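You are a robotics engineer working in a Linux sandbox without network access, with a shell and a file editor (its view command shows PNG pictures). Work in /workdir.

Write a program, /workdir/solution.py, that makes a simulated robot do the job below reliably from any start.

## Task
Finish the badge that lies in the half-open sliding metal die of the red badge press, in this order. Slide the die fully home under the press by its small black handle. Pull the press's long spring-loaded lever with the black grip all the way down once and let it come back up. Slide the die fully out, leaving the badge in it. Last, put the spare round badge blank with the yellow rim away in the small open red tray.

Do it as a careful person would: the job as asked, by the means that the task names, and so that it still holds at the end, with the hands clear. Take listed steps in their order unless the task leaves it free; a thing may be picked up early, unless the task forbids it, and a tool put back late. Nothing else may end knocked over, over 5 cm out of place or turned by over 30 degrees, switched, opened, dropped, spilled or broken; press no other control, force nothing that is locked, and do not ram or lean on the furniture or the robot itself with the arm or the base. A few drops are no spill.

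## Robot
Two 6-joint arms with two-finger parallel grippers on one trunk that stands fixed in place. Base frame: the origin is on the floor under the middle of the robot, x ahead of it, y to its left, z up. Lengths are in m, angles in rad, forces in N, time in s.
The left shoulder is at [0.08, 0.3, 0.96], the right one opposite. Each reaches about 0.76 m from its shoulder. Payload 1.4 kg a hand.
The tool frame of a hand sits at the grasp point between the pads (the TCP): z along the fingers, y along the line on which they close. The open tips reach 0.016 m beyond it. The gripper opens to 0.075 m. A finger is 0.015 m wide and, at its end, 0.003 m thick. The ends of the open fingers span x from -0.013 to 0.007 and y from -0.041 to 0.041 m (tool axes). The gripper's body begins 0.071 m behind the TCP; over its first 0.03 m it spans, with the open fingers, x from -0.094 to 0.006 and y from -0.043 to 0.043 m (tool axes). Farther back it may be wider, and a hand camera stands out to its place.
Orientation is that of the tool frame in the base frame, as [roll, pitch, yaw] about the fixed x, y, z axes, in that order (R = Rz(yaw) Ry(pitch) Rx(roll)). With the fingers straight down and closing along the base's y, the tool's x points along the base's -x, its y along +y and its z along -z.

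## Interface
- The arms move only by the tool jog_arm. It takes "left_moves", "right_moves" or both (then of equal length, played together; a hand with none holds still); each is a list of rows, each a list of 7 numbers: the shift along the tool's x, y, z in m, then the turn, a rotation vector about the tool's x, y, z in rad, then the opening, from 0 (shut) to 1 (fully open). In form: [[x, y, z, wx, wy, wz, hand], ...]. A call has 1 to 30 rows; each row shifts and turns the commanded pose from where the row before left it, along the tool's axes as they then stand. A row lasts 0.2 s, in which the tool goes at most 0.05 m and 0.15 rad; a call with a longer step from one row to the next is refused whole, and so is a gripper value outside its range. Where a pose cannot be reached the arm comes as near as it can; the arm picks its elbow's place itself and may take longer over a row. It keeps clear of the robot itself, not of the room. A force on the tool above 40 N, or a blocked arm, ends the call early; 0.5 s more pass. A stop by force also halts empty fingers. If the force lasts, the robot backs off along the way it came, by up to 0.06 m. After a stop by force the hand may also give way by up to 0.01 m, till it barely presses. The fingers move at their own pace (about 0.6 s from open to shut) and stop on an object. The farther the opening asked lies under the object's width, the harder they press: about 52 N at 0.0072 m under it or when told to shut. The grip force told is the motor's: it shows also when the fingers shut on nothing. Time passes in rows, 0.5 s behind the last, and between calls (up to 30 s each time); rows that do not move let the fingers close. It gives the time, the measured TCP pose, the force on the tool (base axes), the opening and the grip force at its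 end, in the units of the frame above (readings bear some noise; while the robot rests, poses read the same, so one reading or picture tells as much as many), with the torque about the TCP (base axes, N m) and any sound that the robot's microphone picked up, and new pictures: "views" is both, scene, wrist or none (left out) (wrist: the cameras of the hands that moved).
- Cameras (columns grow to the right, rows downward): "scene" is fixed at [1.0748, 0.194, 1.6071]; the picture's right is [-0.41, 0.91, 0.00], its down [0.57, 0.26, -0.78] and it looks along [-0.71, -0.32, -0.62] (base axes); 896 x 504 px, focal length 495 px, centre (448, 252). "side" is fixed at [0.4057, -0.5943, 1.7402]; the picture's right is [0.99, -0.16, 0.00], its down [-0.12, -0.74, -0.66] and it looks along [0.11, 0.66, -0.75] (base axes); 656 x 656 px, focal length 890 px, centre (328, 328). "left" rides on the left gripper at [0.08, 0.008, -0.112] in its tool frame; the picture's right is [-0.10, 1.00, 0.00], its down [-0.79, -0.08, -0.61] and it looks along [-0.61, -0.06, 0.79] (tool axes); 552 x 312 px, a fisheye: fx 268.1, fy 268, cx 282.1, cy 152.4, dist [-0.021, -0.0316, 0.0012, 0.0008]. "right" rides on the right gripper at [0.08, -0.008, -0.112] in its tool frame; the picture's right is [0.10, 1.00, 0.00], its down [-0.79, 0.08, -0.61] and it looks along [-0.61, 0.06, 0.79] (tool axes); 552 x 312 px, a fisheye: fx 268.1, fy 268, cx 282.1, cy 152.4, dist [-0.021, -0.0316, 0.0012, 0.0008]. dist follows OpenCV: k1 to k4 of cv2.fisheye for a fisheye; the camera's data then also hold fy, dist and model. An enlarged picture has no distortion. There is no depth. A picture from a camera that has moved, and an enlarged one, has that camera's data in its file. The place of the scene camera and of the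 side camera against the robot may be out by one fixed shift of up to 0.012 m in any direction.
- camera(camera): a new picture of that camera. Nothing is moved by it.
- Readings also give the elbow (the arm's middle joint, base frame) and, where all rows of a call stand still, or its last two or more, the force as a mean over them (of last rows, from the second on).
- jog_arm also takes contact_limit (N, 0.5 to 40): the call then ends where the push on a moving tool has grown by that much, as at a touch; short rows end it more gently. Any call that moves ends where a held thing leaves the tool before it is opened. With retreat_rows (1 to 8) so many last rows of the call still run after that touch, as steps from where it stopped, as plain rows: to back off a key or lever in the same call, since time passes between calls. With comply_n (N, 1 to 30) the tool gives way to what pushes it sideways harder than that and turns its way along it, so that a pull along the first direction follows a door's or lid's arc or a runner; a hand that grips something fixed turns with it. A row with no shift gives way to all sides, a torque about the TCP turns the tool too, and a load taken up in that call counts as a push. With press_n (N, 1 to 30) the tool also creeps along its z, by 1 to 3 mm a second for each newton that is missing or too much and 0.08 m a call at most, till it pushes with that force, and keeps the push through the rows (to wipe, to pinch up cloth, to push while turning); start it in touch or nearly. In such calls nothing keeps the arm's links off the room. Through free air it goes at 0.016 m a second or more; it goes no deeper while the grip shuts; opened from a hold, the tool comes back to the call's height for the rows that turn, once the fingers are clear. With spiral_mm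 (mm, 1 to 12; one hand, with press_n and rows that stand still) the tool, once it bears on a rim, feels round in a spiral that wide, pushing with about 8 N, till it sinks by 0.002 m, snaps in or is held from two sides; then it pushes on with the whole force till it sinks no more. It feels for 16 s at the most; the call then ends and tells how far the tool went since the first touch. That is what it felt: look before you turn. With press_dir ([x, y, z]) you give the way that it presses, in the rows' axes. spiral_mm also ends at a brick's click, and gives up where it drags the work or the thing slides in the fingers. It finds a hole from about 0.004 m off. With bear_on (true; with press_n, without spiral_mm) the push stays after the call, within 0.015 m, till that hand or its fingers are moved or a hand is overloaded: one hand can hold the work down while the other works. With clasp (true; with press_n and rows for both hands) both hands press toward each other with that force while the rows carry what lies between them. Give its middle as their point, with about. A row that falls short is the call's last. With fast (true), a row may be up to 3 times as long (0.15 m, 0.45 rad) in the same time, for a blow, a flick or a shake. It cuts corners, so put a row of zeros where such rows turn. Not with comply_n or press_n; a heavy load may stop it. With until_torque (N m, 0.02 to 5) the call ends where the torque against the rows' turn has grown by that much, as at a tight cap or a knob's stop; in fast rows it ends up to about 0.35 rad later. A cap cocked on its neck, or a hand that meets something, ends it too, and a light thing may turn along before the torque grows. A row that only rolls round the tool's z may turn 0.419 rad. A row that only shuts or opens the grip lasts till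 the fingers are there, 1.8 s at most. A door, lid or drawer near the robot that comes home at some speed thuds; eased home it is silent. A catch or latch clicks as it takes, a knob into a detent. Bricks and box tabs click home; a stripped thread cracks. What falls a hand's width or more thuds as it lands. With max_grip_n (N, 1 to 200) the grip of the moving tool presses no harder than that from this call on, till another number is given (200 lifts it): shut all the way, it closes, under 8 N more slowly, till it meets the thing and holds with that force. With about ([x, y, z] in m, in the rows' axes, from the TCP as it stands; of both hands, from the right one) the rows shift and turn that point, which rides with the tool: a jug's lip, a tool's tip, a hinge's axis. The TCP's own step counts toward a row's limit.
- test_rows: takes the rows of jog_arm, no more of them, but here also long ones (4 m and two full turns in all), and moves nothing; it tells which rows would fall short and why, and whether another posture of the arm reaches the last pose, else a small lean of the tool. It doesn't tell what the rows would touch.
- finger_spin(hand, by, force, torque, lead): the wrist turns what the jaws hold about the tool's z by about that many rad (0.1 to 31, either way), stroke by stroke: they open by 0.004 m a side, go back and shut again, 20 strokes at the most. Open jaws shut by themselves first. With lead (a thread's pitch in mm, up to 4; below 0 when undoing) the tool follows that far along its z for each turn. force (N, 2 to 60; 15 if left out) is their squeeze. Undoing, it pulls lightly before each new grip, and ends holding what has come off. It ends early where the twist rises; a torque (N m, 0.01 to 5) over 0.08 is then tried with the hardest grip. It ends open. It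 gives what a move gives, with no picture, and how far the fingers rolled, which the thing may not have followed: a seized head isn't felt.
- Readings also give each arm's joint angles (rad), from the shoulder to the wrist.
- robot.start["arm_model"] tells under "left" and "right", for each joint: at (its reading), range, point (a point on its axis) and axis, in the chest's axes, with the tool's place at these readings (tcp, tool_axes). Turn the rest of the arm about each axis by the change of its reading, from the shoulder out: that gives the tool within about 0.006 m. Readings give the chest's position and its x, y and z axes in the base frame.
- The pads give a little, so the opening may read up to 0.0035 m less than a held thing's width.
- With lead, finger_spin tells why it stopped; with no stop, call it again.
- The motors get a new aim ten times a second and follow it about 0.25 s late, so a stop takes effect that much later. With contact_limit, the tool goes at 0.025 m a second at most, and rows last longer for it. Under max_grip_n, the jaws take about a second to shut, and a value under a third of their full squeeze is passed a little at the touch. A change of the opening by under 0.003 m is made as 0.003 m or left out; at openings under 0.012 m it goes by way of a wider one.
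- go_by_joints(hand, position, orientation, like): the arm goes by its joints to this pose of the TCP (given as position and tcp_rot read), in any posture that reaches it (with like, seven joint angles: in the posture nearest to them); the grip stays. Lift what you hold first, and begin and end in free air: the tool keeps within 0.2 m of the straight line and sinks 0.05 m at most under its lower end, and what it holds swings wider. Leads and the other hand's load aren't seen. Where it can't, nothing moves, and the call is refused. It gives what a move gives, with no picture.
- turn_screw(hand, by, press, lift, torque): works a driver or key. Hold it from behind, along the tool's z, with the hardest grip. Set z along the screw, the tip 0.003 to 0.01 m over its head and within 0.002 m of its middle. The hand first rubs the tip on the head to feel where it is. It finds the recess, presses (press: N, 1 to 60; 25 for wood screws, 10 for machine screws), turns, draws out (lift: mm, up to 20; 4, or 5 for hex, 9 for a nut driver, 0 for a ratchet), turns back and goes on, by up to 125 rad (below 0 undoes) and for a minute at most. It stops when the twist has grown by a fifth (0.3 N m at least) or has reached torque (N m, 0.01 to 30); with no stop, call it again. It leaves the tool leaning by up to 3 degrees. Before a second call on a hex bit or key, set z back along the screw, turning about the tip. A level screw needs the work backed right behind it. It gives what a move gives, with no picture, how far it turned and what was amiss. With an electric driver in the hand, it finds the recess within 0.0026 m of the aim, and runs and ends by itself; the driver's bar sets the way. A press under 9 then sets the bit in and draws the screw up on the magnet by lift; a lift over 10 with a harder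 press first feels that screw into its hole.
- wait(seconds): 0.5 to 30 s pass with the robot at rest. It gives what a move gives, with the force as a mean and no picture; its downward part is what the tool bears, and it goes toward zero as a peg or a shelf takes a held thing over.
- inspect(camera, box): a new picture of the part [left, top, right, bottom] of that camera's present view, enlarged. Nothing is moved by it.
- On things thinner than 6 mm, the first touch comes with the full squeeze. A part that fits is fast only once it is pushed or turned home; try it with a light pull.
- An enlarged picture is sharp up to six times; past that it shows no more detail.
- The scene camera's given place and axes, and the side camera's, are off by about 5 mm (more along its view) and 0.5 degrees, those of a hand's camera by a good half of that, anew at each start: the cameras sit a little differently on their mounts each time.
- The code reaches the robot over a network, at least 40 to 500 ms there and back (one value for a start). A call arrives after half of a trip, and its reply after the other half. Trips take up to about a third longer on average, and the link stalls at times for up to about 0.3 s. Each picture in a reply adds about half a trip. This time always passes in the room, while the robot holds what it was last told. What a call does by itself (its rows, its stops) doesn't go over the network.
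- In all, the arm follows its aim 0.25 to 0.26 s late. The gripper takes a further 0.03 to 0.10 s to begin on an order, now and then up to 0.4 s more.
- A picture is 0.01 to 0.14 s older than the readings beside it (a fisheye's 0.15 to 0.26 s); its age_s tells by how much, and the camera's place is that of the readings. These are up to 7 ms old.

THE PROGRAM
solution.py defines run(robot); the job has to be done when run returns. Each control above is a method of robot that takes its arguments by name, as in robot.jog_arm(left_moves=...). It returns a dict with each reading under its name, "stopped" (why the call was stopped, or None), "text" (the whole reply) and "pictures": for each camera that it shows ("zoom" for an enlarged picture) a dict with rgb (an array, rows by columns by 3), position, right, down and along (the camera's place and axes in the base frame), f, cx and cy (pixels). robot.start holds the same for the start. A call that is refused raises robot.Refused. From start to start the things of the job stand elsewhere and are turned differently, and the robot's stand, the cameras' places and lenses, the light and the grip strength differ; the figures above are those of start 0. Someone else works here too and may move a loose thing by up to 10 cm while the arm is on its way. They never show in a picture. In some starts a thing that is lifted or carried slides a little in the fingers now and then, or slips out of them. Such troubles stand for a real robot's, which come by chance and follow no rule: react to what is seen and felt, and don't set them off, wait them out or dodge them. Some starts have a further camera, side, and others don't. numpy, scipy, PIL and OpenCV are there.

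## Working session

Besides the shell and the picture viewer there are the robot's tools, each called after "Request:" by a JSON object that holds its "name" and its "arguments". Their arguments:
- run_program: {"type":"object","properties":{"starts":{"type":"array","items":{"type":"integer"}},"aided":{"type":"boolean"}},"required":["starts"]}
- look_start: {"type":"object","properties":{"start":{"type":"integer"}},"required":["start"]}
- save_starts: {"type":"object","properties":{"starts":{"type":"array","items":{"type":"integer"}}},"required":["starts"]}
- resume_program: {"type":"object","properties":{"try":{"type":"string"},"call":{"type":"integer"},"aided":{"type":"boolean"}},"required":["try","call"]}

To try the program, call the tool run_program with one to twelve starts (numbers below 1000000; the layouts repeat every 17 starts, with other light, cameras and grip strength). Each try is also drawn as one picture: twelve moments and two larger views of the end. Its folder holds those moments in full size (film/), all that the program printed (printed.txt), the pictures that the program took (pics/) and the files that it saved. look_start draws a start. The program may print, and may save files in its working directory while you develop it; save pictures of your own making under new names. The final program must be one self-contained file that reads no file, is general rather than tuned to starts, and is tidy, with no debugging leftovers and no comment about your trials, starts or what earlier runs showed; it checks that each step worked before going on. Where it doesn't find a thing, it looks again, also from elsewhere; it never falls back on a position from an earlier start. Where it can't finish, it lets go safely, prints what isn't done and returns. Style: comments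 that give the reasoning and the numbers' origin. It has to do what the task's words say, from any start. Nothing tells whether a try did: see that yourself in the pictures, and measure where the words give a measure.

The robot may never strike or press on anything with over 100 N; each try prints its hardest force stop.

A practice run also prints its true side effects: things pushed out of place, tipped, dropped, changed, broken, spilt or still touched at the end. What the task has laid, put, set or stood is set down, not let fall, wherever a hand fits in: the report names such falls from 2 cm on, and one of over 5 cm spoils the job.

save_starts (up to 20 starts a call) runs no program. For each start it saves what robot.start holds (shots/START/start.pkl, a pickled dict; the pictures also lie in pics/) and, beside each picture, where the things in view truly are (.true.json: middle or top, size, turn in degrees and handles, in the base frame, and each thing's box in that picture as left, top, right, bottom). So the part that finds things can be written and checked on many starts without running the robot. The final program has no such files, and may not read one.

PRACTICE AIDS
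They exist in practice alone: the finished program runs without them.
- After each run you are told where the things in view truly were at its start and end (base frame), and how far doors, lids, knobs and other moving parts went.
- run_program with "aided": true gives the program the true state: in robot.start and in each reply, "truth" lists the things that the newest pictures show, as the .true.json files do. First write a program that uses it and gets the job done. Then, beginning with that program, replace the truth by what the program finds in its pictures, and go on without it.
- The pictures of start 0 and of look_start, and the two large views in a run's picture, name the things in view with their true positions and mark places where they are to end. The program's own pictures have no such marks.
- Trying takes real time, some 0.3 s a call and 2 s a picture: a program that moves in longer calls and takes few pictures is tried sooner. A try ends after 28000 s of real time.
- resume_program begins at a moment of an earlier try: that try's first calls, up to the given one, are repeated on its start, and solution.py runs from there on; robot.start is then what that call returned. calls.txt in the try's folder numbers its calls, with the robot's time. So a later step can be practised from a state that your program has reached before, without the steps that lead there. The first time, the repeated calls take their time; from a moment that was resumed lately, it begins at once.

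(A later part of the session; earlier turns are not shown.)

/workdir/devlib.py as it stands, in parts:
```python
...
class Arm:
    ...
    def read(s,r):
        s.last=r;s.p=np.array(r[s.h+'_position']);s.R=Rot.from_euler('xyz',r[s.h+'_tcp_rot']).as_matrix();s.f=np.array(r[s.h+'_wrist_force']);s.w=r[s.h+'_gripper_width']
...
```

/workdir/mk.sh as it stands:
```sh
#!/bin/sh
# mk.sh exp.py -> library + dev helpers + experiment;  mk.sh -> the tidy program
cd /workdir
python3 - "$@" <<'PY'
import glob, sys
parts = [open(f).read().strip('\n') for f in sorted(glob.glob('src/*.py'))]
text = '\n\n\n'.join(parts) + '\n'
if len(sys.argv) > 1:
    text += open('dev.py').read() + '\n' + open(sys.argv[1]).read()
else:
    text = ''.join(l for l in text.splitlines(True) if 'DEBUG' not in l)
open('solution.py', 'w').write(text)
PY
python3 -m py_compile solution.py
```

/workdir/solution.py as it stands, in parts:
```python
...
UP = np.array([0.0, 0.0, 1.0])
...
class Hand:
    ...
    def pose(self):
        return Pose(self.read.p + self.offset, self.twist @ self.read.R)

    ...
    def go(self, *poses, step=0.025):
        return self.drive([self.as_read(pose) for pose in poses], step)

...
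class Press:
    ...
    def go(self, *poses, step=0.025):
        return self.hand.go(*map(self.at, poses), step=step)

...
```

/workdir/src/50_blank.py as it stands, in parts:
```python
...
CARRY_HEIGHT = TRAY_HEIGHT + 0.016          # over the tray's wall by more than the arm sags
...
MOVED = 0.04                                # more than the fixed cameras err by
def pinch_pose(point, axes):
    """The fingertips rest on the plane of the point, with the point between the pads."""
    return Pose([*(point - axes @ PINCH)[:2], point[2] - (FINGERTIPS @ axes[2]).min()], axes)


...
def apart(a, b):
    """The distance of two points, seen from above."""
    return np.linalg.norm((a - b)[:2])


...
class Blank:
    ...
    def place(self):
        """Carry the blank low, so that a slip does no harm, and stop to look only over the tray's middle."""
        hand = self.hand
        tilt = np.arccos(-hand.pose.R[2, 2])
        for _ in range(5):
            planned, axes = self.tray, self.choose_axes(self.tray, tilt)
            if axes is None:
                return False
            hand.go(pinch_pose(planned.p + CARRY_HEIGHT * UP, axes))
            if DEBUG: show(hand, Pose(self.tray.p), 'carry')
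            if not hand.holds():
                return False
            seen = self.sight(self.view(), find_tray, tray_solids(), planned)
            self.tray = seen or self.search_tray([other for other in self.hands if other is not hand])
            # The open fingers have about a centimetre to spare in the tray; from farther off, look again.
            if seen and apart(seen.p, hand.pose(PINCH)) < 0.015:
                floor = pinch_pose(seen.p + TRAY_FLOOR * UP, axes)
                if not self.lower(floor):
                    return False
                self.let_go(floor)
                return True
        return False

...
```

View /workdir/runs/022_start74/film.png

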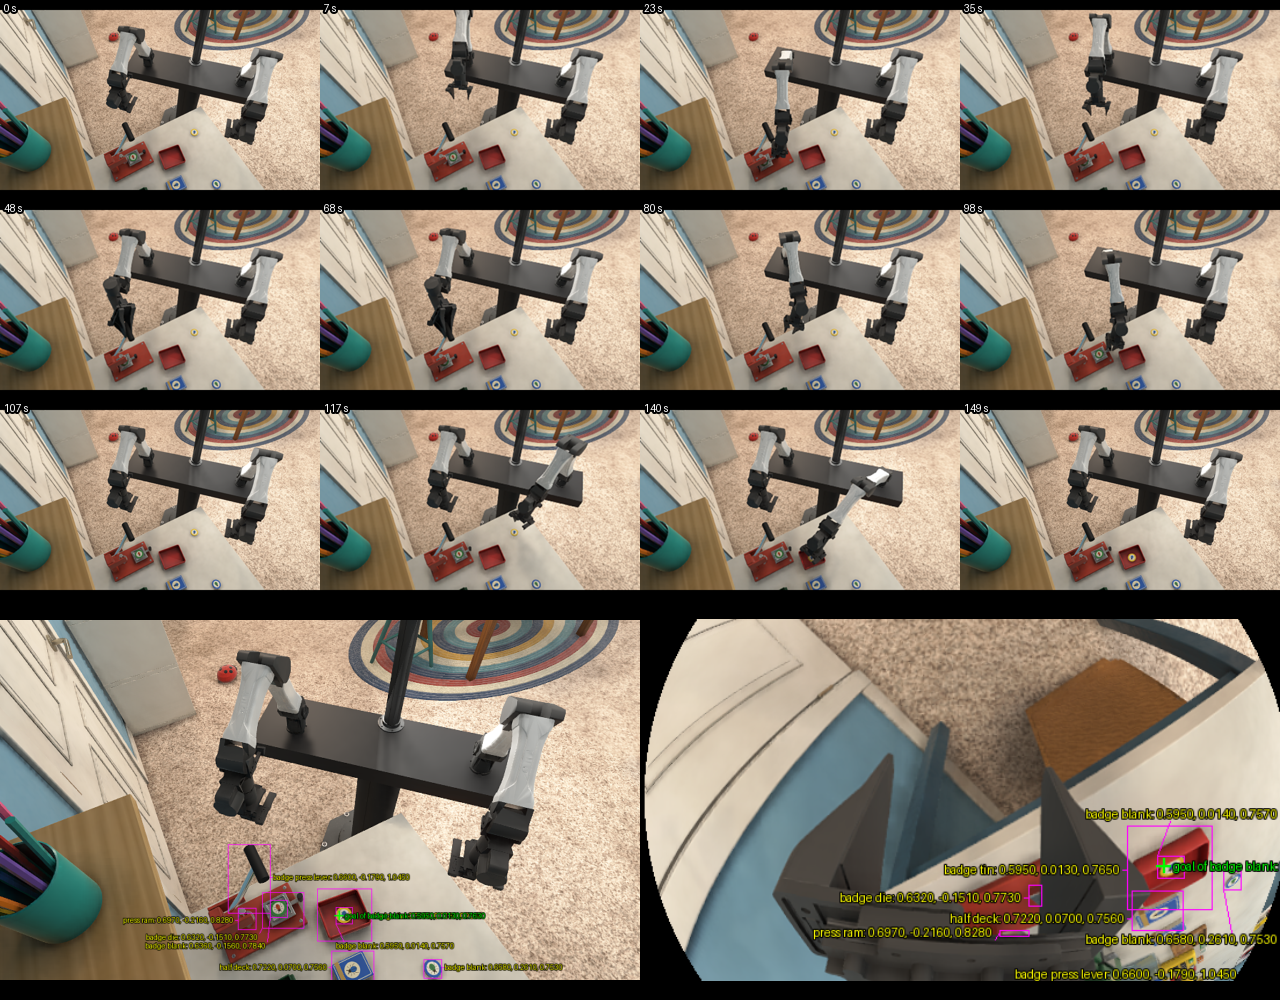

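```bash
cd /workdir; for f in runs/01[5-9]_start*/log.txt runs/02*_start*/log.txt; do echo -n "$f: "; awk '/^carry/{c=1;next} /^down|^found|^above/{c=0} c&&/cand/&&!s{printf "%s ", $NF; s=1} c&&/sight/{printf "[%s %s] | ", $(NF-1), $NF; c=0; s=0}' $f; echo; done
```

```text
runs/015_start63/log.txt: [0.37] [39. ]] | [0.96] [47. ]] | 
runs/016_start64/log.txt: [0.86] [38. ]] | [0.88] [29. ]] | 
runs/016_start65/log.txt: [0.83] [39. ]] | [0.94] [34. ]] | 
runs/016_start66/log.txt: [0.62] [21. ]] | [0.89] [31. ]] | 
runs/016_start67/log.txt: [0.91] [40. ]] | [0.97] [35. ]] | 
runs/016_start68/log.txt: [1.0] [1. 50.]] | [0.95] [35. ]] | 
runs/016_start69/log.txt: [0.58] [42. ]] | [0.95] [36. ]] | 
runs/016_start70/log.txt: [0.72] [22. ]] | [1.0] [1. 30.]] | 
runs/016_start71/log.txt: [0.83] [41. ]] | [0.94] [32. ]] | 
runs/016_start73/log.txt: [0.41] [1. 36.]] | [0.87] [40. ]] | [0.83] [37. ]] | 
runs/017_start23/log.txt: [0.85] [45. ]] | [0.81] [41. ]] | 
runs/017_start26/log.txt: [0.89] [51. ]] | [0.92] [43. ]] | 
runs/018_start67/log.txt: [0.98] [47. ]] | 0.74] 
runs/018_start68/log.txt: [0.98] [49. ]] | [0.94] [34. ]] | 
runs/018_start69/log.txt: [0.96] [47. ]] | [0.96] [44. ]] | 
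runs/018_start71/log.txt: [0.81] [44. ]] | [0.94] [31. ]] | 
runs/018_start73/log.txt: [0.89] [33. ]] | 0.69] [44. ]] | 0.75] 
runs/019_start65/log.txt: 
runs/019_start67/log.txt: 
runs/019_start73/log.txt: 
runs/020_start65/log.txt: 
runs/020_start67/log.txt: 
runs/020_start73/log.txt: 
runs/021_start67/log.txt: [1.0] [1. 47.]] | 
runs/022_start74/log.txt: [0.84] [25. ]] | 
```

```bash
cd /workdir; python3 - <<'E'
p='src/50_blank.py'; s=open(p).read()
for a,b in [('''        tilt = np.arccos(-hand.pose.R[2, 2])
        for _ in range(5):
''','''        tilt, height = np.arccos(-hand.pose.R[2, 2]), CARRY_HEIGHT
        for _ in range(5):
'''),('''            hand.go(pinch_pose(planned.p + CARRY_HEIGHT * UP, axes))
''','''            hand.go(pinch_pose(planned.p + height * UP, axes))
'''),('''            # The open fingers have about a centimetre''','''            if seen is None and apart(self.tray.p, planned.p) < MOVED:
                # The tray is still there, so the blank hides too much of it; from higher up more shows.
                height += 0.015
            # The open fingers have about a centimetre''')]:
    assert s.count(a)==1
    s=s.replace(a,b)
open(p,'w').write(s)
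E
./mk.sh; awk 'length>120{print FILENAME": "FNR": "length}' solution.py; md5sum solution.py; sed -n '/^# -* the work at the press/,/^# -* putting/p' solution.py
```

```text
26f548fed54668a89dfebe0a67ae8538  solution.py
# ---------------------------------------------------------------- the work at the press
# Poses are in the press frame, for a hand that comes from its +y side.

# Tilted and leant like this, the gripper's wedge stays clear of the ram and the cheeks with the die home.
KNOB_AXES = attitude(np.radians(240), np.radians(40), np.radians(20))
DIE_VIEW = Pose([0.18, 0.06, 0.11], KNOB_AXES)      # the die's whole run is in sight
OVERVIEW = Pose([0.16, 0.14, 0.20], attitude(np.radians(240), np.radians(40)))      # the press's whole body is
WAY_IN = OVERVIEW.shifted([0.06, 0.08, 0.0])        # from here the way to the resting place is free
LEVER_SEAT = np.array([-0.010, 0.0, 0.0])           # where the grip's axis crosses the pads (tool frame)
MOST_FORCE = 32                                     # over the 25 N that a slide or lever takes, under the robot's 40


def knob_pose(slide):
    return Pose([KNOB_X + slide, 0, KNOB_TOP - 0.002], KNOB_AXES)


def lever_pose(swing):
    """The fingers lie along the grip, above and below it, and the wrist rolls with the lever."""
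    x, z = unit(PIVOT - lever_grip(swing)), np.array([0.0, -1.0, 0.0])
    axes = np.column_stack([x, np.cross(z, x), z])
    return Pose(lever_grip(swing) - axes @ LEVER_SEAT, axes)


class Press:
    """The hand with the nearer shoulder works the press, from that shoulder's side."""

    def __init__(self, robot, hands):
        self.frame, self.slide = search(robot, hands, find_press, "the press"), HALF_OPEN
        self.hand = min(hands, key=lambda hand: np.linalg.norm(hand.shoulder - self.frame.p))
        self.mirror = np.diag([1, np.copysign(1, self.frame.inv()(self.hand.shoulder)[1]), 1])

    def at(self, pose):
        return self.frame @ Pose(self.mirror @ pose.p, self.mirror @ pose.R @ self.mirror)

    def go(self, *poses, step=0.025):
        return self.hand.go(*map(self.at, poses), step=step)

    def approach(self):
        self.go(WAY_IN)
        self.look_from(OVERVIEW)

    def withdraw(self):
        if self.hand.holds():
            self.hand.set_opening(self.hand.width + 0.012)
            self.hand.go(backed(self.hand.pose, 0.08))
        self.go(WAY_IN)
        self.hand.go_to_rest()

    def look(self, slides=None):
        """Measure the hand and the die against the press's body; False if that can't be made out."""
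        view = self.hand.view()
        for slide in slides or [self.slide]:
            fit = self.hand.fit(view, self.frame, lambda more: press_solids(slide + more), [0.008])
            share, count = fit.agreement()
            # Enough outline has to be there to fix the hand, and enough of the die's to fix that to 2 mm.
            if share > 0.5 and count > 80 and fit.spread[6] < 0.002:
                self.hand.adopt(fit, self.frame)
                self.slide = slide + fit.x[6]
                return True
        return False

    def look_from(self, pose):
        """Look from there, or from a little beside it, with no trust in where the die was."""
        for beside in ([0, 0, 0], [0.03, 0.02, 0.02], [-0.01, 0.05, 0.04]):
            self.go(pose.shifted(beside))
            if self.look([self.slide, *np.linspace(0, DIE_TRAVEL, 5)]):
                return
        raise Unfinished("the hand's camera does not make out the press")

    def slide_die(self, end):
        """Take the die to that end of its run, and see with the fingers off that it stays there."""
        hand = self.hand
        for _ in range(3):
            # The knob's thickness, with a good centimetre of room on either side.
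            hand.opening = 0.042
            self.look_from(DIE_VIEW)
            self.go(backed(knob_pose(self.slide), 0.04))
            self.look()
            hand.settle(self.at(backed(knob_pose(self.slide), 0.03)), 0.003)
            hand.settle(self.at(knob_pose(self.slide)), 0.003)
            hand.set_opening(0)
            if self.holds_knob():
                self.push_die(end)
            # Opened only a little, since the tray may stand right in front of the die.
            hand.set_opening(0.030)
            hand.go(backed(hand.pose, 0.045), step=0.012)
            self.look_from(DIE_VIEW)
            # From here the camera places the die to about a millimetre; allow three times that.
            if abs(self.slide - end) < 0.003:
                return
        raise Unfinished(f"the die stays {1000 * abs(self.slide - end):.0f} mm short of its stop")

    def holds_knob(self):
        # The knob is 15 mm thick; held askew at the fingertips it reads up to 5 mm more.
        return 0.012 < self.hand.width < 0.024

    def push_die(self, end):
        """Lead the aim past the stop till more lead moves the die no farther, then let the push off."""
        hand, way = self.hand, np.array([np.copysign(1, end - DIE_TRAVEL / 2), 0, 0])
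        # Each round pushes 2.5 N harder, up to about 25 N.
        for lead in np.arange(0.014, 0.12, 0.012):
            before = hand.pose.p
            moved = self.go(pushing(knob_pose(end), lead * way), step=0.008)
            gain = (hand.pose.p - before) @ self.frame.R @ way
            self.slide = np.clip(self.frame.inv()(hand.pose.p)[0] - KNOB_X, 0, DIE_TRAVEL)
            if not moved or not self.holds_knob() or np.linalg.norm(hand.force) > MOST_FORCE:
                break
            if gain < 0.003 and abs(self.slide - end) < (0.002 if self.look() else 0.006):
                break
        # A wound-up arm would jump as the fingers open.
        self.go(pushing(knob_pose(self.slide), 0.002 * way), step=0.008)

    def swing_read(self):
        """The lever's angle by the hand that holds it."""
        arm = self.frame.inv()(self.hand.pose(LEVER_SEAT)) - PIVOT
        return np.arctan2(arm[0], arm[2]) - np.arctan2(LEVER_UP[0], LEVER_UP[2])

    def holds_lever(self):
        # The pads give by up to 3.5 mm.
        return abs(self.hand.width - 2 * GRIP_RADIUS) < 0.005

    def sees_lever_up(self):
        """From in front of the raised grip the camera sees it alone, and measures the hand in this posture."""
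        self.go(backed(lever_pose(0), 0.08))
        fit = self.hand.fit(self.hand.view(), self.frame, lambda: press_solids(self.slide), doubt=(0.01, 0.015))
        share, count = fit.agreement()
        # The grip has only some 25 points of outline, so most of them have to be there.
        seen = share > 0.75 and count > 15
        if seen:
            self.hand.adopt(fit, self.frame)
        return seen

    def pull_lever(self):
        """One stroke, down to the stop and back. Only a stroke that fell short is tried again."""
        hand, down = self.hand, False
        for _ in range(3):
            hand.opening = FULL_OPENING
            self.look_from(OVERVIEW)
            self.go(backed(lever_pose(0), 0.12))
            self.sees_lever_up()
            hand.settle(self.at(backed(lever_pose(0), 0.07)), 0.004)
            hand.settle(self.at(lever_pose(0)), 0.004)
            hand.set_opening(0)
            if self.holds_lever():
                down = self.stroke()
            # The arm trails by some degrees on the way up; the spring does that last bit.
            led_up = self.holds_lever() and self.swing_read() < np.radians(10)
            hand.set_opening(FULL_OPENING)
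            up = self.sees_lever_up() or led_up
            self.go(backed(lever_pose(0), 0.12))
            self.look_from(OVERVIEW)
            if down and not up:
                raise Unfinished("the lever did not come back up")
            if down:
                return
        raise Unfinished("the lever did not go all the way down")

    def stroke(self):
        """Follow the lever's arc with as much lead as its spring asks for; True if the stop was reached."""
        def led(swing, lead):
            return pushing(lever_pose(swing), lead * turn([0, swing, 0]) @ unit(np.cross([0, 1, 0], LEVER_UP)))

        # Gripping may already have drawn the lever down a little, so only 0.03 rad is put down to the reading.
        top, lead, stalls, seated = min(self.swing_read(), 0.03), 0.0, 0, False
        goals = [*np.linspace(0, LEVER_TRAVEL, 7)[1:], *[LEVER_TRAVEL] * 8]
        for goal in goals:
            before = self.swing_read() - top
            moved = self.go(led(goal, lead), step=0.008)
            swing = self.swing_read() - top
            # The reading is good to 2 degrees, so the stop shows by the lever standing still under more pull.
            stalls = stalls + 1 if swing > LEVER_TRAVEL - np.radians(4) and swing - before < np.radians(0.7) else 0
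            # The ram also thuds as it seats on the badge.
            seated |= self.hand.thud and goal == LEVER_TRAVEL and self.holds_lever()
            if stalls == 2 or not moved or not self.holds_lever() or np.linalg.norm(self.hand.force) > MOST_FORCE:
                break
            # On the way the lead grows by what the hand trails, at the end by 3 N a time, to 26 N at most.
            behind = (goal - swing) * np.linalg.norm(LEVER_UP)
            lead = min(lead + (np.clip(behind, 0, 0.02) if goal < LEVER_TRAVEL else 0.015), 0.13)
        down = seated or self.holds_lever() and swing > LEVER_TRAVEL - np.radians(4) and (stalls > 0 or not moved)
        if self.hand.holds():
            # Going back with the lever keeps the spring from flinging it against its upper stop.
            self.go(*[lever_pose(back) for back in np.linspace(min(swing, LEVER_TRAVEL), 0, 7)], step=0.012)
        else:
            self.hand.go(backed(self.hand.pose, 0.12))
        return down


# ---------------------------------------------------------------- putting the blank away
```

Request:
{"name": "run_program", "arguments": {"starts": [75]}}

```text
start 75: the program ran to its end; ended at 135 s after 96 calls; force stops 0; side effects: none; picture: runs/023_start75/film.png
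truly, at the start (base frame, m): badge die middle [0.622, -0.141, 0.773], slid to 0.05 (shut 0.0, open 0.085); badge press lever middle [0.624, -0.144, 1.045], turned to -0.0 degrees (shut 0.0, open 60.0); badge blank middle [0.302, 0.175, 0.753], turned 180.0 degrees; badge tin middle [0.417, 0.1, 0.765], turned -119.0 degrees; badge blank middle [0.516, 0.403, 0.753], turned -45.0 degrees; half deck middle [0.58, 0.212, 0.756], turned -139.0 degrees; badge blank middle [0.626, -0.145, 0.784], turned -45.0 degrees; press ram middle [0.661, -0.18, 0.828], slid to 0.0 (shut -0.001, open 0.022); half deck middle [0.686, 0.318, 0.756], turned -131.0 degrees; night drawer middle [0.553, 0.182, 0.489], slid to 0.0 (shut 0.0, open 0.27)
truly, at the end (base frame, m): badge die middle [0.597, -0.116, 0.773], slid to 0.085 (shut 0.0, open 0.085); badge press lever middle [0.624, -0.144, 1.045], turned to -0.0 degrees (shut 0.0, open 60.0); badge blank middle [0.419, 0.1, 0.757], turned -180.0 degrees; badge tin middle [0.417, 0.1, 0.765], turned -119.0 degrees; badge blank middle [0.516, 0.403, 0.753], turned -45.0 degrees; half deck middle [0.58, 0.212, 0.756], turned -139.0 degrees; badge blank middle [0.601, -0.12, 0.784], turned -45.0 degrees; press ram middle [0.661, -0.18, 0.828], slid to 0.0 (shut -0.001, open 0.022); half deck middle [0.686, 0.318, 0.756], turned -131.0 degrees; night drawer middle [0.553, 0.182, 0.489], slid to 0.0 (shut 0.0, open 0.27)
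truly, parts that move: badge die slides from 0 (shut) to 85 (open) mm: 50 at the start, -0 to 85 on the way, 85 at the end; badge press lever turns from 0 (shut) to 60 (open) degrees: -0 at the start, -0 to 57.3 on the way, -0 at the end; press ram slides from -1 (shut) to 22 (open) mm: 0 at the start, 0 to 19.1 on the way, 0 at the end; night drawer slides from 0 (shut) to 270 (open) mm: 0 at the start, 0 to 0 on the way, 0 at the end; card shuffler run button slides from 0 (shut) to 3 (open) mm: -0 at the start, -0 to -0 on the way, -0 at the end; shuffler drawer slides from 0 (shut) to 105 (open) mm: 0 at the start, 0 to 0 on the way, 0 at the end; card shuffler battery cover turns from 0 (shut) to 110 (open) degrees: -0 at the start, -0 to -0 on the way, -0 at the end
Done: slide the die home
Done: pull the lever
Done: slide the die out
Done: put the blank in the tray
```

```bash
cd /workdir; md5sum solution.py; ls runs | tail -4
```

```text
26f548fed54668a89dfebe0a67ae8538  solution.py
020_start73
021_start67
022_start74
023_start75
```

Request:
{"name": "run_program", "arguments": {"starts": [76,77,78,79,80,81,82,83]}}

```text
start 76: the program ran to its end; ended at 148 s after 94 calls; force stops 0; side effects: none; picture: runs/024_start76/film.png
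truly, at the start (base frame, m): badge die middle [0.586, -0.106, 0.773], slid to 0.05 (shut 0.0, open 0.085); badge press lever middle [0.589, -0.108, 1.045], turned to -0.0 degrees (shut 0.0, open 60.0); badge blank middle [0.304, 0.161, 0.753], turned 122.0 degrees; badge tin middle [0.49, 0.069, 0.765], turned -135.0 degrees; half deck middle [0.535, 0.257, 0.756], turned -139.0 degrees; badge blank middle [0.471, 0.448, 0.753], turned -45.0 degrees; press ram middle [0.626, -0.145, 0.828], slid to 0.0 (shut -0.001, open 0.022); half deck middle [0.641, 0.363, 0.756], turned -131.0 degrees; badge blank middle [0.59, -0.11, 0.784], turned -45.0 degrees; night drawer middle [0.518, 0.218, 0.489], slid to 0.0 (shut 0.0, open 0.27); nickel coin middle [0.804, 0.39, 0.755], turned -48.0 degrees
truly, at the end (base frame, m): badge die middle [0.562, -0.081, 0.773], slid to 0.085 (shut 0.0, open 0.085); badge press lever middle [0.589, -0.108, 1.045], turned to -0.0 degrees (shut 0.0, open 60.0); badge blank middle [0.493, 0.068, 0.757], turned 122.0 degrees; badge tin middle [0.49, 0.069, 0.765], turned -135.0 degrees; half deck middle [0.535, 0.257, 0.756], turned -139.0 degrees; badge blank middle [0.471, 0.448, 0.753], turned -45.0 degrees; half deck middle [0.641, 0.363, 0.756], turned -131.0 degrees; press ram middle [0.626, -0.145, 0.828], slid to 0.0 (shut -0.001, open 0.022); badge blank middle [0.566, -0.085, 0.784], turned -45.0 degrees; night drawer middle [0.518, 0.218, 0.489], slid to 0.0 (shut 0.0, open 0.27); nickel coin middle [0.804, 0.39, 0.755], turned -48.0 degrees
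truly, parts that move: badge die slides from 0 (shut) to 85 (open) mm: 50 at the start, -0 to 85 on the way, 85 at the end; badge press lever turns from 0 (shut) to 60 (open) degrees: -0 at the start, -0 to 57.6 on the way, -0 at the end; press ram slides from -1 (shut) to 22 (open) mm: 0 at the start, 0 to 19.2 on the way, 0 at the end; night drawer slides from 0 (shut) to 270 (open) mm: 0 at the start, 0 to 0 on the way, 0 at the end; card shuffler run button slides from 0 (shut) to 3 (open) mm: -0 at the start, -0 to -0 on the way, -0 at the end; shuffler drawer slides from 0 (shut) to 105 (open) mm: 0 at the start, 0 to 0 on the way, 0 at the end; card shuffler battery cover turns from 0 (shut) to 110 (open) degrees: -0 at the start, -0 to -0 on the way, -0 at the end
Done: slide the die home
Done: pull the lever
Done: slide the die out
Done: put the blank in the tray

start 77: the program ran to its end; ended at 148 s after 93 calls; force stops 0; side effects: none; picture: runs/024_start77/film.png
truly, at the start (base frame, m): badge die middle [0.622, -0.141, 0.773], slid to 0.05 (shut 0.0, open 0.085); badge press lever middle [0.624, -0.144, 1.045], turned to -0.0 degrees (shut 0.0, open 60.0); badge blank middle [0.295, 0.218, 0.753], turned -133.0 degrees; badge tin middle [0.429, 0.011, 0.765], turned -62.0 degrees; badge blank middle [0.558, 0.361, 0.753], turned -45.0 degrees; half deck middle [0.622, 0.17, 0.756], turned -139.0 degrees; badge blank middle [0.626, -0.145, 0.784], turned -45.0 degrees; press ram middle [0.661, -0.18, 0.828], slid to 0.0 (shut -0.001, open 0.022); half deck middle [0.728, 0.276, 0.756], turned -131.0 degrees
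truly, at the end (base frame, m): badge die middle [0.597, -0.116, 0.773], slid to 0.085 (shut 0.0, open 0.085); badge press lever middle [0.624, -0.144, 1.045], turned to -0.0 degrees (shut 0.0, open 60.0); badge blank middle [0.428, 0.01, 0.757], turned -151.0 degrees; badge tin middle [0.428, 0.011, 0.765], turned -62.0 degrees; badge blank middle [0.558, 0.361, 0.753], turned -45.0 degrees; badge blank middle [0.601, -0.12, 0.784], turned -45.0 degrees; half deck middle [0.622, 0.17, 0.756], turned -139.0 degrees; press ram middle [0.661, -0.18, 0.828], slid to 0.0 (shut -0.001, open 0.022); half deck middle [0.728, 0.276, 0.756], turned -131.0 degrees
truly, parts that move: badge die slides from 0 (shut) to 85 (open) mm: 50 at the start, -0 to 85 on the way, 85 at the end; badge press lever turns from 0 (shut) to 60 (open) degrees: -0 at the start, -0 to 57.3 on the way, -0 at the end; press ram slides from -1 (shut) to 22 (open) mm: 0 at the start, 0 to 19.1 on the way, 0 at the end; card shuffler run button slides from 0 (shut) to 3 (open) mm: -0 at the start, -0 to -0 on the way, -0 at the end; shuffler drawer slides from 0 (shut) to 105 (open) mm: 0 at the start, 0 to 0 on the way, 0 at the end; card shuffler battery cover turns from 0 (shut) to 110 (open) degrees: -0 at the start, -0 to -0 on the way, -0 at the end; night drawer slides from 0 (shut) to 270 (open) mm: 0 at the start, 0 to 0 on the way, 0 at the end
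Done: slide the die home
Done: pull the lever
Done: slide the die out
Done: put the blank in the tray

start 78: the program ran to its end; ended at 158 s after 98 calls; force stops 0; side effects: none; picture: runs/024_start78/film.png
truly, at the start (base frame, m): badge die middle [0.622, -0.141, 0.773], slid to 0.05 (shut 0.0, open 0.085); badge press lever middle [0.624, -0.144, 1.045], turned to -0.0 degrees (shut 0.0, open 60.0); badge blank middle [0.296, 0.206, 0.753], turned -131.0 degrees; badge tin middle [0.498, 0.051, 0.765], turned 138.0 degrees; badge blank middle [0.61, 0.369, 0.753], turned -45.0 degrees; badge blank middle [0.626, -0.145, 0.784], turned -45.0 degrees; press ram middle [0.661, -0.18, 0.828], slid to 0.0 (shut -0.001, open 0.022); half deck middle [0.673, 0.178, 0.756], turned -139.0 degrees; half deck middle [0.779, 0.284, 0.756], turned -131.0 degrees; night drawer middle [0.553, 0.182, 0.489], slid to 0.0 (shut 0.0, open 0.27)
truly, at the end (base frame, m): badge die middle [0.597, -0.116, 0.773], slid to 0.085 (shut 0.0, open 0.085); badge press lever middle [0.624, -0.144, 1.045], turned to -0.0 degrees (shut 0.0, open 60.0); badge blank middle [0.501, 0.047, 0.757], turned -141.0 degrees; badge tin middle [0.498, 0.051, 0.765], turned 138.0 degrees; badge blank middle [0.61, 0.369, 0.753], turned -45.0 degrees; badge blank middle [0.601, -0.12, 0.784], turned -45.0 degrees; press ram middle [0.661, -0.18, 0.828], slid to 0.0 (shut -0.001, open 0.022); half deck middle [0.673, 0.178, 0.756], turned -139.0 degrees; half deck middle [0.779, 0.284, 0.756], turned -131.0 degrees; night drawer middle [0.553, 0.182, 0.489], slid to 0.0 (shut 0.0, open 0.27)
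truly, parts that move: badge die slides from 0 (shut) to 85 (open) mm: 50 at the start, -0 to 85 on the way, 85 at the end; badge press lever turns from 0 (shut) to 60 (open) degrees: -0 at the start, -0 to 57.4 on the way, -0 at the end; press ram slides from -1 (shut) to 22 (open) mm: 0 at the start, 0 to 19.1 on the way, 0 at the end; night drawer slides from 0 (shut) to 270 (open) mm: 0 at the start, 0 to 0 on the way, 0 at the end; card shuffler run button slides from 0 (shut) to 3 (open) mm: -0 at the start, -0 to -0 on the way, -0 at the end; shuffler drawer slides from 0 (shut) to 105 (open) mm: 0 at the start, 0 to 0 on the way, 0 at the end; card shuffler battery cover turns from 0 (shut) to 110 (open) degrees: -0 at the start, -0 to -0 on the way, -0 at the end
Done: slide the die home
Done: pull the lever
Done: slide the die out
Done: put the blank in the tray

start 79: the program ran to its end; ended at 135 s after 96 calls; force stops 0; side effects: none; picture: runs/024_start79/film.png
truly, at the start (base frame, m): badge die middle [0.622, -0.141, 0.773], slid to 0.05 (shut 0.0, open 0.085); badge press lever middle [0.624, -0.144, 1.045], turned to -0.0 degrees (shut 0.0, open 60.0); badge blank middle [0.262, 0.142, 0.753], turned 71.0 degrees; badge tin middle [0.49, 0.138, 0.765], turned -134.0 degrees; badge blank middle [0.549, 0.371, 0.753], turned -45.0 degrees; half deck middle [0.612, 0.18, 0.756], turned -139.0 degrees; badge blank middle [0.626, -0.145, 0.784], turned -45.0 degrees; press ram middle [0.661, -0.18, 0.828], slid to 0.0 (shut -0.001, open 0.022); half deck middle [0.718, 0.286, 0.756], turned -131.0 degrees
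truly, at the end (base frame, m): badge die middle [0.597, -0.116, 0.773], slid to 0.085 (shut 0.0, open 0.085); badge press lever middle [0.624, -0.144, 1.045], turned to -0.0 degrees (shut 0.0, open 60.0); badge blank middle [0.49, 0.136, 0.757], turned 104.0 degrees; badge tin middle [0.489, 0.135, 0.765], turned -133.0 degrees; badge blank middle [0.549, 0.371, 0.753], turned -45.0 degrees; half deck middle [0.612, 0.18, 0.756], turned -139.0 degrees; badge blank middle [0.601, -0.12, 0.784], turned -45.0 degrees; press ram middle [0.661, -0.18, 0.828], slid to 0.0 (shut -0.001, open 0.022); half deck middle [0.718, 0.286, 0.756], turned -131.0 degrees
truly, parts that move: badge die slides from 0 (shut) to 85 (open) mm: 50 at the start, -0 to 85 on the way, 85 at the end; badge press lever turns from 0 (shut) to 60 (open) degrees: -0 at the start, -0 to 57.3 on the way, -0 at the end; press ram slides from -1 (shut) to 22 (open) mm: 0 at the start, 0 to 19.1 on the way, 0 at the end; card shuffler run button slides from 0 (shut) to 3 (open) mm: -0 at the start, -0 to -0 on the way, -0 at the end; shuffler drawer slides from 0 (shut) to 105 (open) mm: 0 at the start, 0 to 0 on the way, 0 at the end; card shuffler battery cover turns from 0 (shut) to 110 (open) degrees: -0 at the start, -0 to -0 on the way, -0 at the end; night drawer slides from 0 (shut) to 270 (open) mm: 0 at the start, 0 to 0 on the way, 0 at the end
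Done: slide the die home
Done: pull the lever
Done: slide the die out
Done: put the blank in the tray

start 80: the program ran to its end; ended at 137 s after 97 calls; force stops 0; side effects: none; picture: runs/024_start80/film.png
truly, at the start (base frame, m): badge die middle [0.622, -0.141, 0.773], slid to 0.05 (shut 0.0, open 0.085); badge press lever middle [0.624, -0.144, 1.045], turned to -0.0 degrees (shut 0.0, open 60.0); badge blank middle [0.332, 0.081, 0.753], turned -38.0 degrees; badge tin middle [0.483, -0.005, 0.765], turned -65.0 degrees; badge blank middle [0.558, 0.317, 0.753], turned -45.0 degrees; badge blank middle [0.626, -0.145, 0.784], turned -45.0 degrees; press ram middle [0.661, -0.18, 0.828], slid to 0.0 (shut -0.001, open 0.022); half deck middle [0.622, 0.127, 0.756], turned -139.0 degrees; half deck middle [0.728, 0.233, 0.756], turned -131.0 degrees
truly, at the end (base frame, m): badge die middle [0.597, -0.116, 0.773], slid to 0.085 (shut 0.0, open 0.085); badge press lever middle [0.624, -0.144, 1.045], turned to -0.0 degrees (shut 0.0, open 60.0); badge blank middle [0.485, -0.006, 0.757], turned -36.0 degrees; badge tin middle [0.483, -0.005, 0.765], turned -65.0 degrees; badge blank middle [0.558, 0.317, 0.753], turned -45.0 degrees; badge blank middle [0.601, -0.12, 0.784], turned -45.0 degrees; press ram middle [0.661, -0.18, 0.828], slid to 0.0 (shut -0.001, open 0.022); half deck middle [0.622, 0.127, 0.756], turned -139.0 degrees; half deck middle [0.728, 0.233, 0.756], turned -131.0 degrees; night drawer middle [0.553, 0.182, 0.489], slid to 0.0 (shut 0.0, open 0.27)
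truly, parts that move: badge die slides from 0 (shut) to 85 (open) mm: 50 at the start, -0 to 85 on the way, 85 at the end; badge press lever turns from 0 (shut) to 60 (open) degrees: -0 at the start, -0 to 57.3 on the way, -0 at the end; press ram slides from -1 (shut) to 22 (open) mm: 0 at the start, 0 to 19.1 on the way, 0 at the end; card shuffler run button slides from 0 (shut) to 3 (open) mm: -0 at the start, -0 to -0 on the way, -0 at the end; shuffler drawer slides from 0 (shut) to 105 (open) mm: 0 at the start, 0 to 0 on the way, 0 at the end; card shuffler battery cover turns from 0 (shut) to 110 (open) degrees: -0 at the start, -0 to -0 on the way, -0 at the end; night drawer slides from 0 (shut) to 270 (open) mm: 0 at the start, 0 to 0 on the way, 0 at the end
Done: slide the die home
Done: pull the lever
Done: slide the die out
Done: put the blank in the tray

start 81: the program ran to its end; ended at 171 s after 94 calls; force stops 0; side effects: none; picture: runs/024_start81/film.png
truly, at the start (base frame, m): badge die middle [0.622, -0.141, 0.773], slid to 0.05 (shut 0.0, open 0.085); badge press lever middle [0.624, -0.144, 1.045], turned to -0.0 degrees (shut 0.0, open 60.0); badge blank middle [0.331, 0.187, 0.753], turned 19.0 degrees; badge tin middle [0.466, 0.008, 0.765], turned 132.0 degrees; badge blank middle [0.544, 0.375, 0.753], turned -45.0 degrees; half deck middle [0.607, 0.185, 0.756], turned -139.0 degrees; badge blank middle [0.626, -0.145, 0.784], turned -45.0 degrees; press ram middle [0.661, -0.18, 0.828], slid to 0.0 (shut -0.001, open 0.022); half deck middle [0.713, 0.291, 0.756], turned -131.0 degrees; night drawer middle [0.553, 0.182, 0.489], slid to 0.0 (shut 0.0, open 0.27)
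truly, at the end (base frame, m): badge die middle [0.597, -0.116, 0.773], slid to 0.085 (shut 0.0, open 0.085); badge press lever middle [0.624, -0.144, 1.045], turned to -0.0 degrees (shut 0.0, open 60.0); badge blank middle [0.464, 0.006, 0.757], turned 6.0 degrees; badge tin middle [0.466, 0.008, 0.765], turned 132.0 degrees; badge blank middle [0.544, 0.375, 0.753], turned -45.0 degrees; half deck middle [0.607, 0.185, 0.756], turned -139.0 degrees; badge blank middle [0.601, -0.12, 0.784], turned -45.0 degrees; press ram middle [0.661, -0.18, 0.828], slid to 0.0 (shut -0.001, open 0.022); half deck middle [0.713, 0.291, 0.756], turned -131.0 degrees; night drawer middle [0.553, 0.182, 0.489], slid to 0.0 (shut 0.0, open 0.27)
truly, parts that move: badge die slides from 0 (shut) to 85 (open) mm: 50 at the start, -0 to 85 on the way, 85 at the end; badge press lever turns from 0 (shut) to 60 (open) degrees: -0 at the start, -0 to 57.4 on the way, -0 at the end; press ram slides from -1 (shut) to 22 (open) mm: 0 at the start, 0 to 19.1 on the way, 0 at the end; night drawer slides from 0 (shut) to 270 (open) mm: 0 at the start, 0 to 0 on the way, 0 at the end; card shuffler run button slides from 0 (shut) to 3 (open) mm: -0 at the start, -0 to -0 on the way, -0 at the end; shuffler drawer slides from 0 (shut) to 105 (open) mm: 0 at the start, 0 to 0 on the way, 0 at the end; card shuffler battery cover turns from 0 (shut) to 110 (open) degrees: -0 at the start, -0 to -0 on the way, -0 at the end
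Done: slide the die home
Done: pull the lever
Done: slide the die out
Done: put the blank in the tray

start 82: the program ran to its end; ended at 154 s after 99 calls; force stops 0; side effects: none; picture: runs/024_start82/film.png
truly, at the start (base frame, m): badge die middle [0.622, -0.141, 0.773], slid to 0.05 (shut 0.0, open 0.085); badge press lever middle [0.624, -0.144, 1.045], turned to -0.0 degrees (shut 0.0, open 60.0); badge blank middle [0.323, 0.032, 0.753], turned -56.0 degrees; badge tin middle [0.485, -0.03, 0.765], turned -91.0 degrees; badge blank middle [0.601, 0.318, 0.753], turned -45.0 degrees; badge blank middle [0.626, -0.145, 0.784], turned -45.0 degrees; press ram middle [0.661, -0.18, 0.828], slid to 0.0 (shut -0.001, open 0.022); half deck middle [0.665, 0.127, 0.756], turned -139.0 degrees; half deck middle [0.771, 0.233, 0.756], turned -131.0 degrees; night drawer middle [0.553, 0.182, 0.489], slid to 0.0 (shut 0.0, open 0.27)
truly, at the end (base frame, m): badge die middle [0.597, -0.116, 0.773], slid to 0.085 (shut 0.0, open 0.085); badge press lever middle [0.624, -0.144, 1.045], turned to -0.0 degrees (shut 0.0, open 60.0); badge blank middle [0.485, -0.029, 0.757], turned -84.0 degrees; badge tin middle [0.485, -0.03, 0.765], turned -91.0 degrees; badge blank middle [0.601, 0.318, 0.753], turned -45.0 degrees; badge blank middle [0.601, -0.12, 0.784], turned -45.0 degrees; press ram middle [0.661, -0.18, 0.828], slid to 0.0 (shut -0.001, open 0.022); half deck middle [0.665, 0.127, 0.756], turned -139.0 degrees; half deck middle [0.771, 0.233, 0.756], turned -131.0 degrees; night drawer middle [0.553, 0.182, 0.489], slid to 0.0 (shut 0.0, open 0.27)
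truly, parts that move: badge die slides from 0 (shut) to 85 (open) mm: 50 at the start, -0 to 85 on the way, 85 at the end; badge press lever turns from 0 (shut) to 60 (open) degrees: -0 at the start, -0 to 57.4 on the way, -0 at the end; press ram slides from -1 (shut) to 22 (open) mm: 0 at the start, 0 to 19.1 on the way, 0 at the end; night drawer slides from 0 (shut) to 270 (open) mm: 0 at the start, 0 to 0 on the way, 0 at the end; card shuffler run button slides from 0 (shut) to 3 (open) mm: -0 at the start, -0 to -0 on the way, -0 at the end; shuffler drawer slides from 0 (shut) to 105 (open) mm: 0 at the start, 0 to 0 on the way, 0 at the end; card shuffler battery cover turns from 0 (shut) to 110 (open) degrees: -0 at the start, -0 to -0 on the way, -0 at the end
Done: slide the die home
Done: pull the lever
Done: slide the die out
Done: put the blank in the tray

start 83: the program ran to its end; ended at 143 s after 97 calls; force stops 0; side effects: none; picture: runs/024_start83/film.png
truly, at the start (base frame, m): badge die middle [0.586, -0.106, 0.773], slid to 0.05 (shut 0.0, open 0.085); badge press lever middle [0.589, -0.108, 1.045], turned to -0.0 degrees (shut 0.0, open 60.0); badge blank middle [0.376, 0.018, 0.753], turned 4.0 degrees; badge tin middle [0.466, 0.141, 0.765], turned -27.0 degrees; badge blank middle [0.569, 0.351, 0.753], turned -45.0 degrees; press ram middle [0.626, -0.145, 0.828], slid to 0.0 (shut -0.001, open 0.022); badge blank middle [0.59, -0.11, 0.784], turned -45.0 degrees; half deck middle [0.632, 0.16, 0.756], turned -139.0 degrees; half deck middle [0.738, 0.266, 0.756], turned -131.0 degrees; night drawer middle [0.518, 0.218, 0.489], slid to 0.0 (shut 0.0, open 0.27)
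truly, at the end (base frame, m): badge die middle [0.562, -0.081, 0.773], slid to 0.085 (shut 0.0, open 0.085); badge press lever middle [0.589, -0.108, 1.045], turned to -0.0 degrees (shut 0.0, open 60.0); badge blank middle [0.466, 0.144, 0.757], turned 28.0 degrees; badge tin middle [0.466, 0.141, 0.765], turned -27.0 degrees; badge blank middle [0.569, 0.351, 0.753], turned -45.0 degrees; press ram middle [0.626, -0.145, 0.828], slid to 0.0 (shut -0.001, open 0.022); badge blank middle [0.566, -0.085, 0.784], turned -45.0 degrees; half deck middle [0.632, 0.16, 0.756], turned -139.0 degrees; half deck middle [0.738, 0.266, 0.756], turned -131.0 degrees; night drawer middle [0.518, 0.218, 0.489], slid to 0.0 (shut 0.0, open 0.27); nickel coin middle [0.804, 0.39, 0.755], turned -48.0 degrees
truly, parts that move: badge die slides from 0 (shut) to 85 (open) mm: 50 at the start, -0 to 85 on the way, 85 at the end; badge press lever turns from 0 (shut) to 60 (open) degrees: -0 at the start, -0 to 57.4 on the way, -0 at the end; press ram slides from -1 (shut) to 22 (open) mm: 0 at the start, 0 to 19.1 on the way, 0 at the end; night drawer slides from 0 (shut) to 270 (open) mm: 0 at the start, 0 to 0 on the way, 0 at the end; card shuffler run button slides from 0 (shut) to 3 (open) mm: -0 at the start, -0 to -0 on the way, -0 at the end; shuffler drawer slides from 0 (shut) to 105 (open) mm: 0 at the start, 0 to 0 on the way, 0 at the end; card shuffler battery cover turns from 0 (shut) to 110 (open) degrees: -0 at the start, -0 to -0 on the way, -0 at the end
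Done: slide the die home
Done: pull the lever
Done: slide the die out
Done: put the blank in the tray
```

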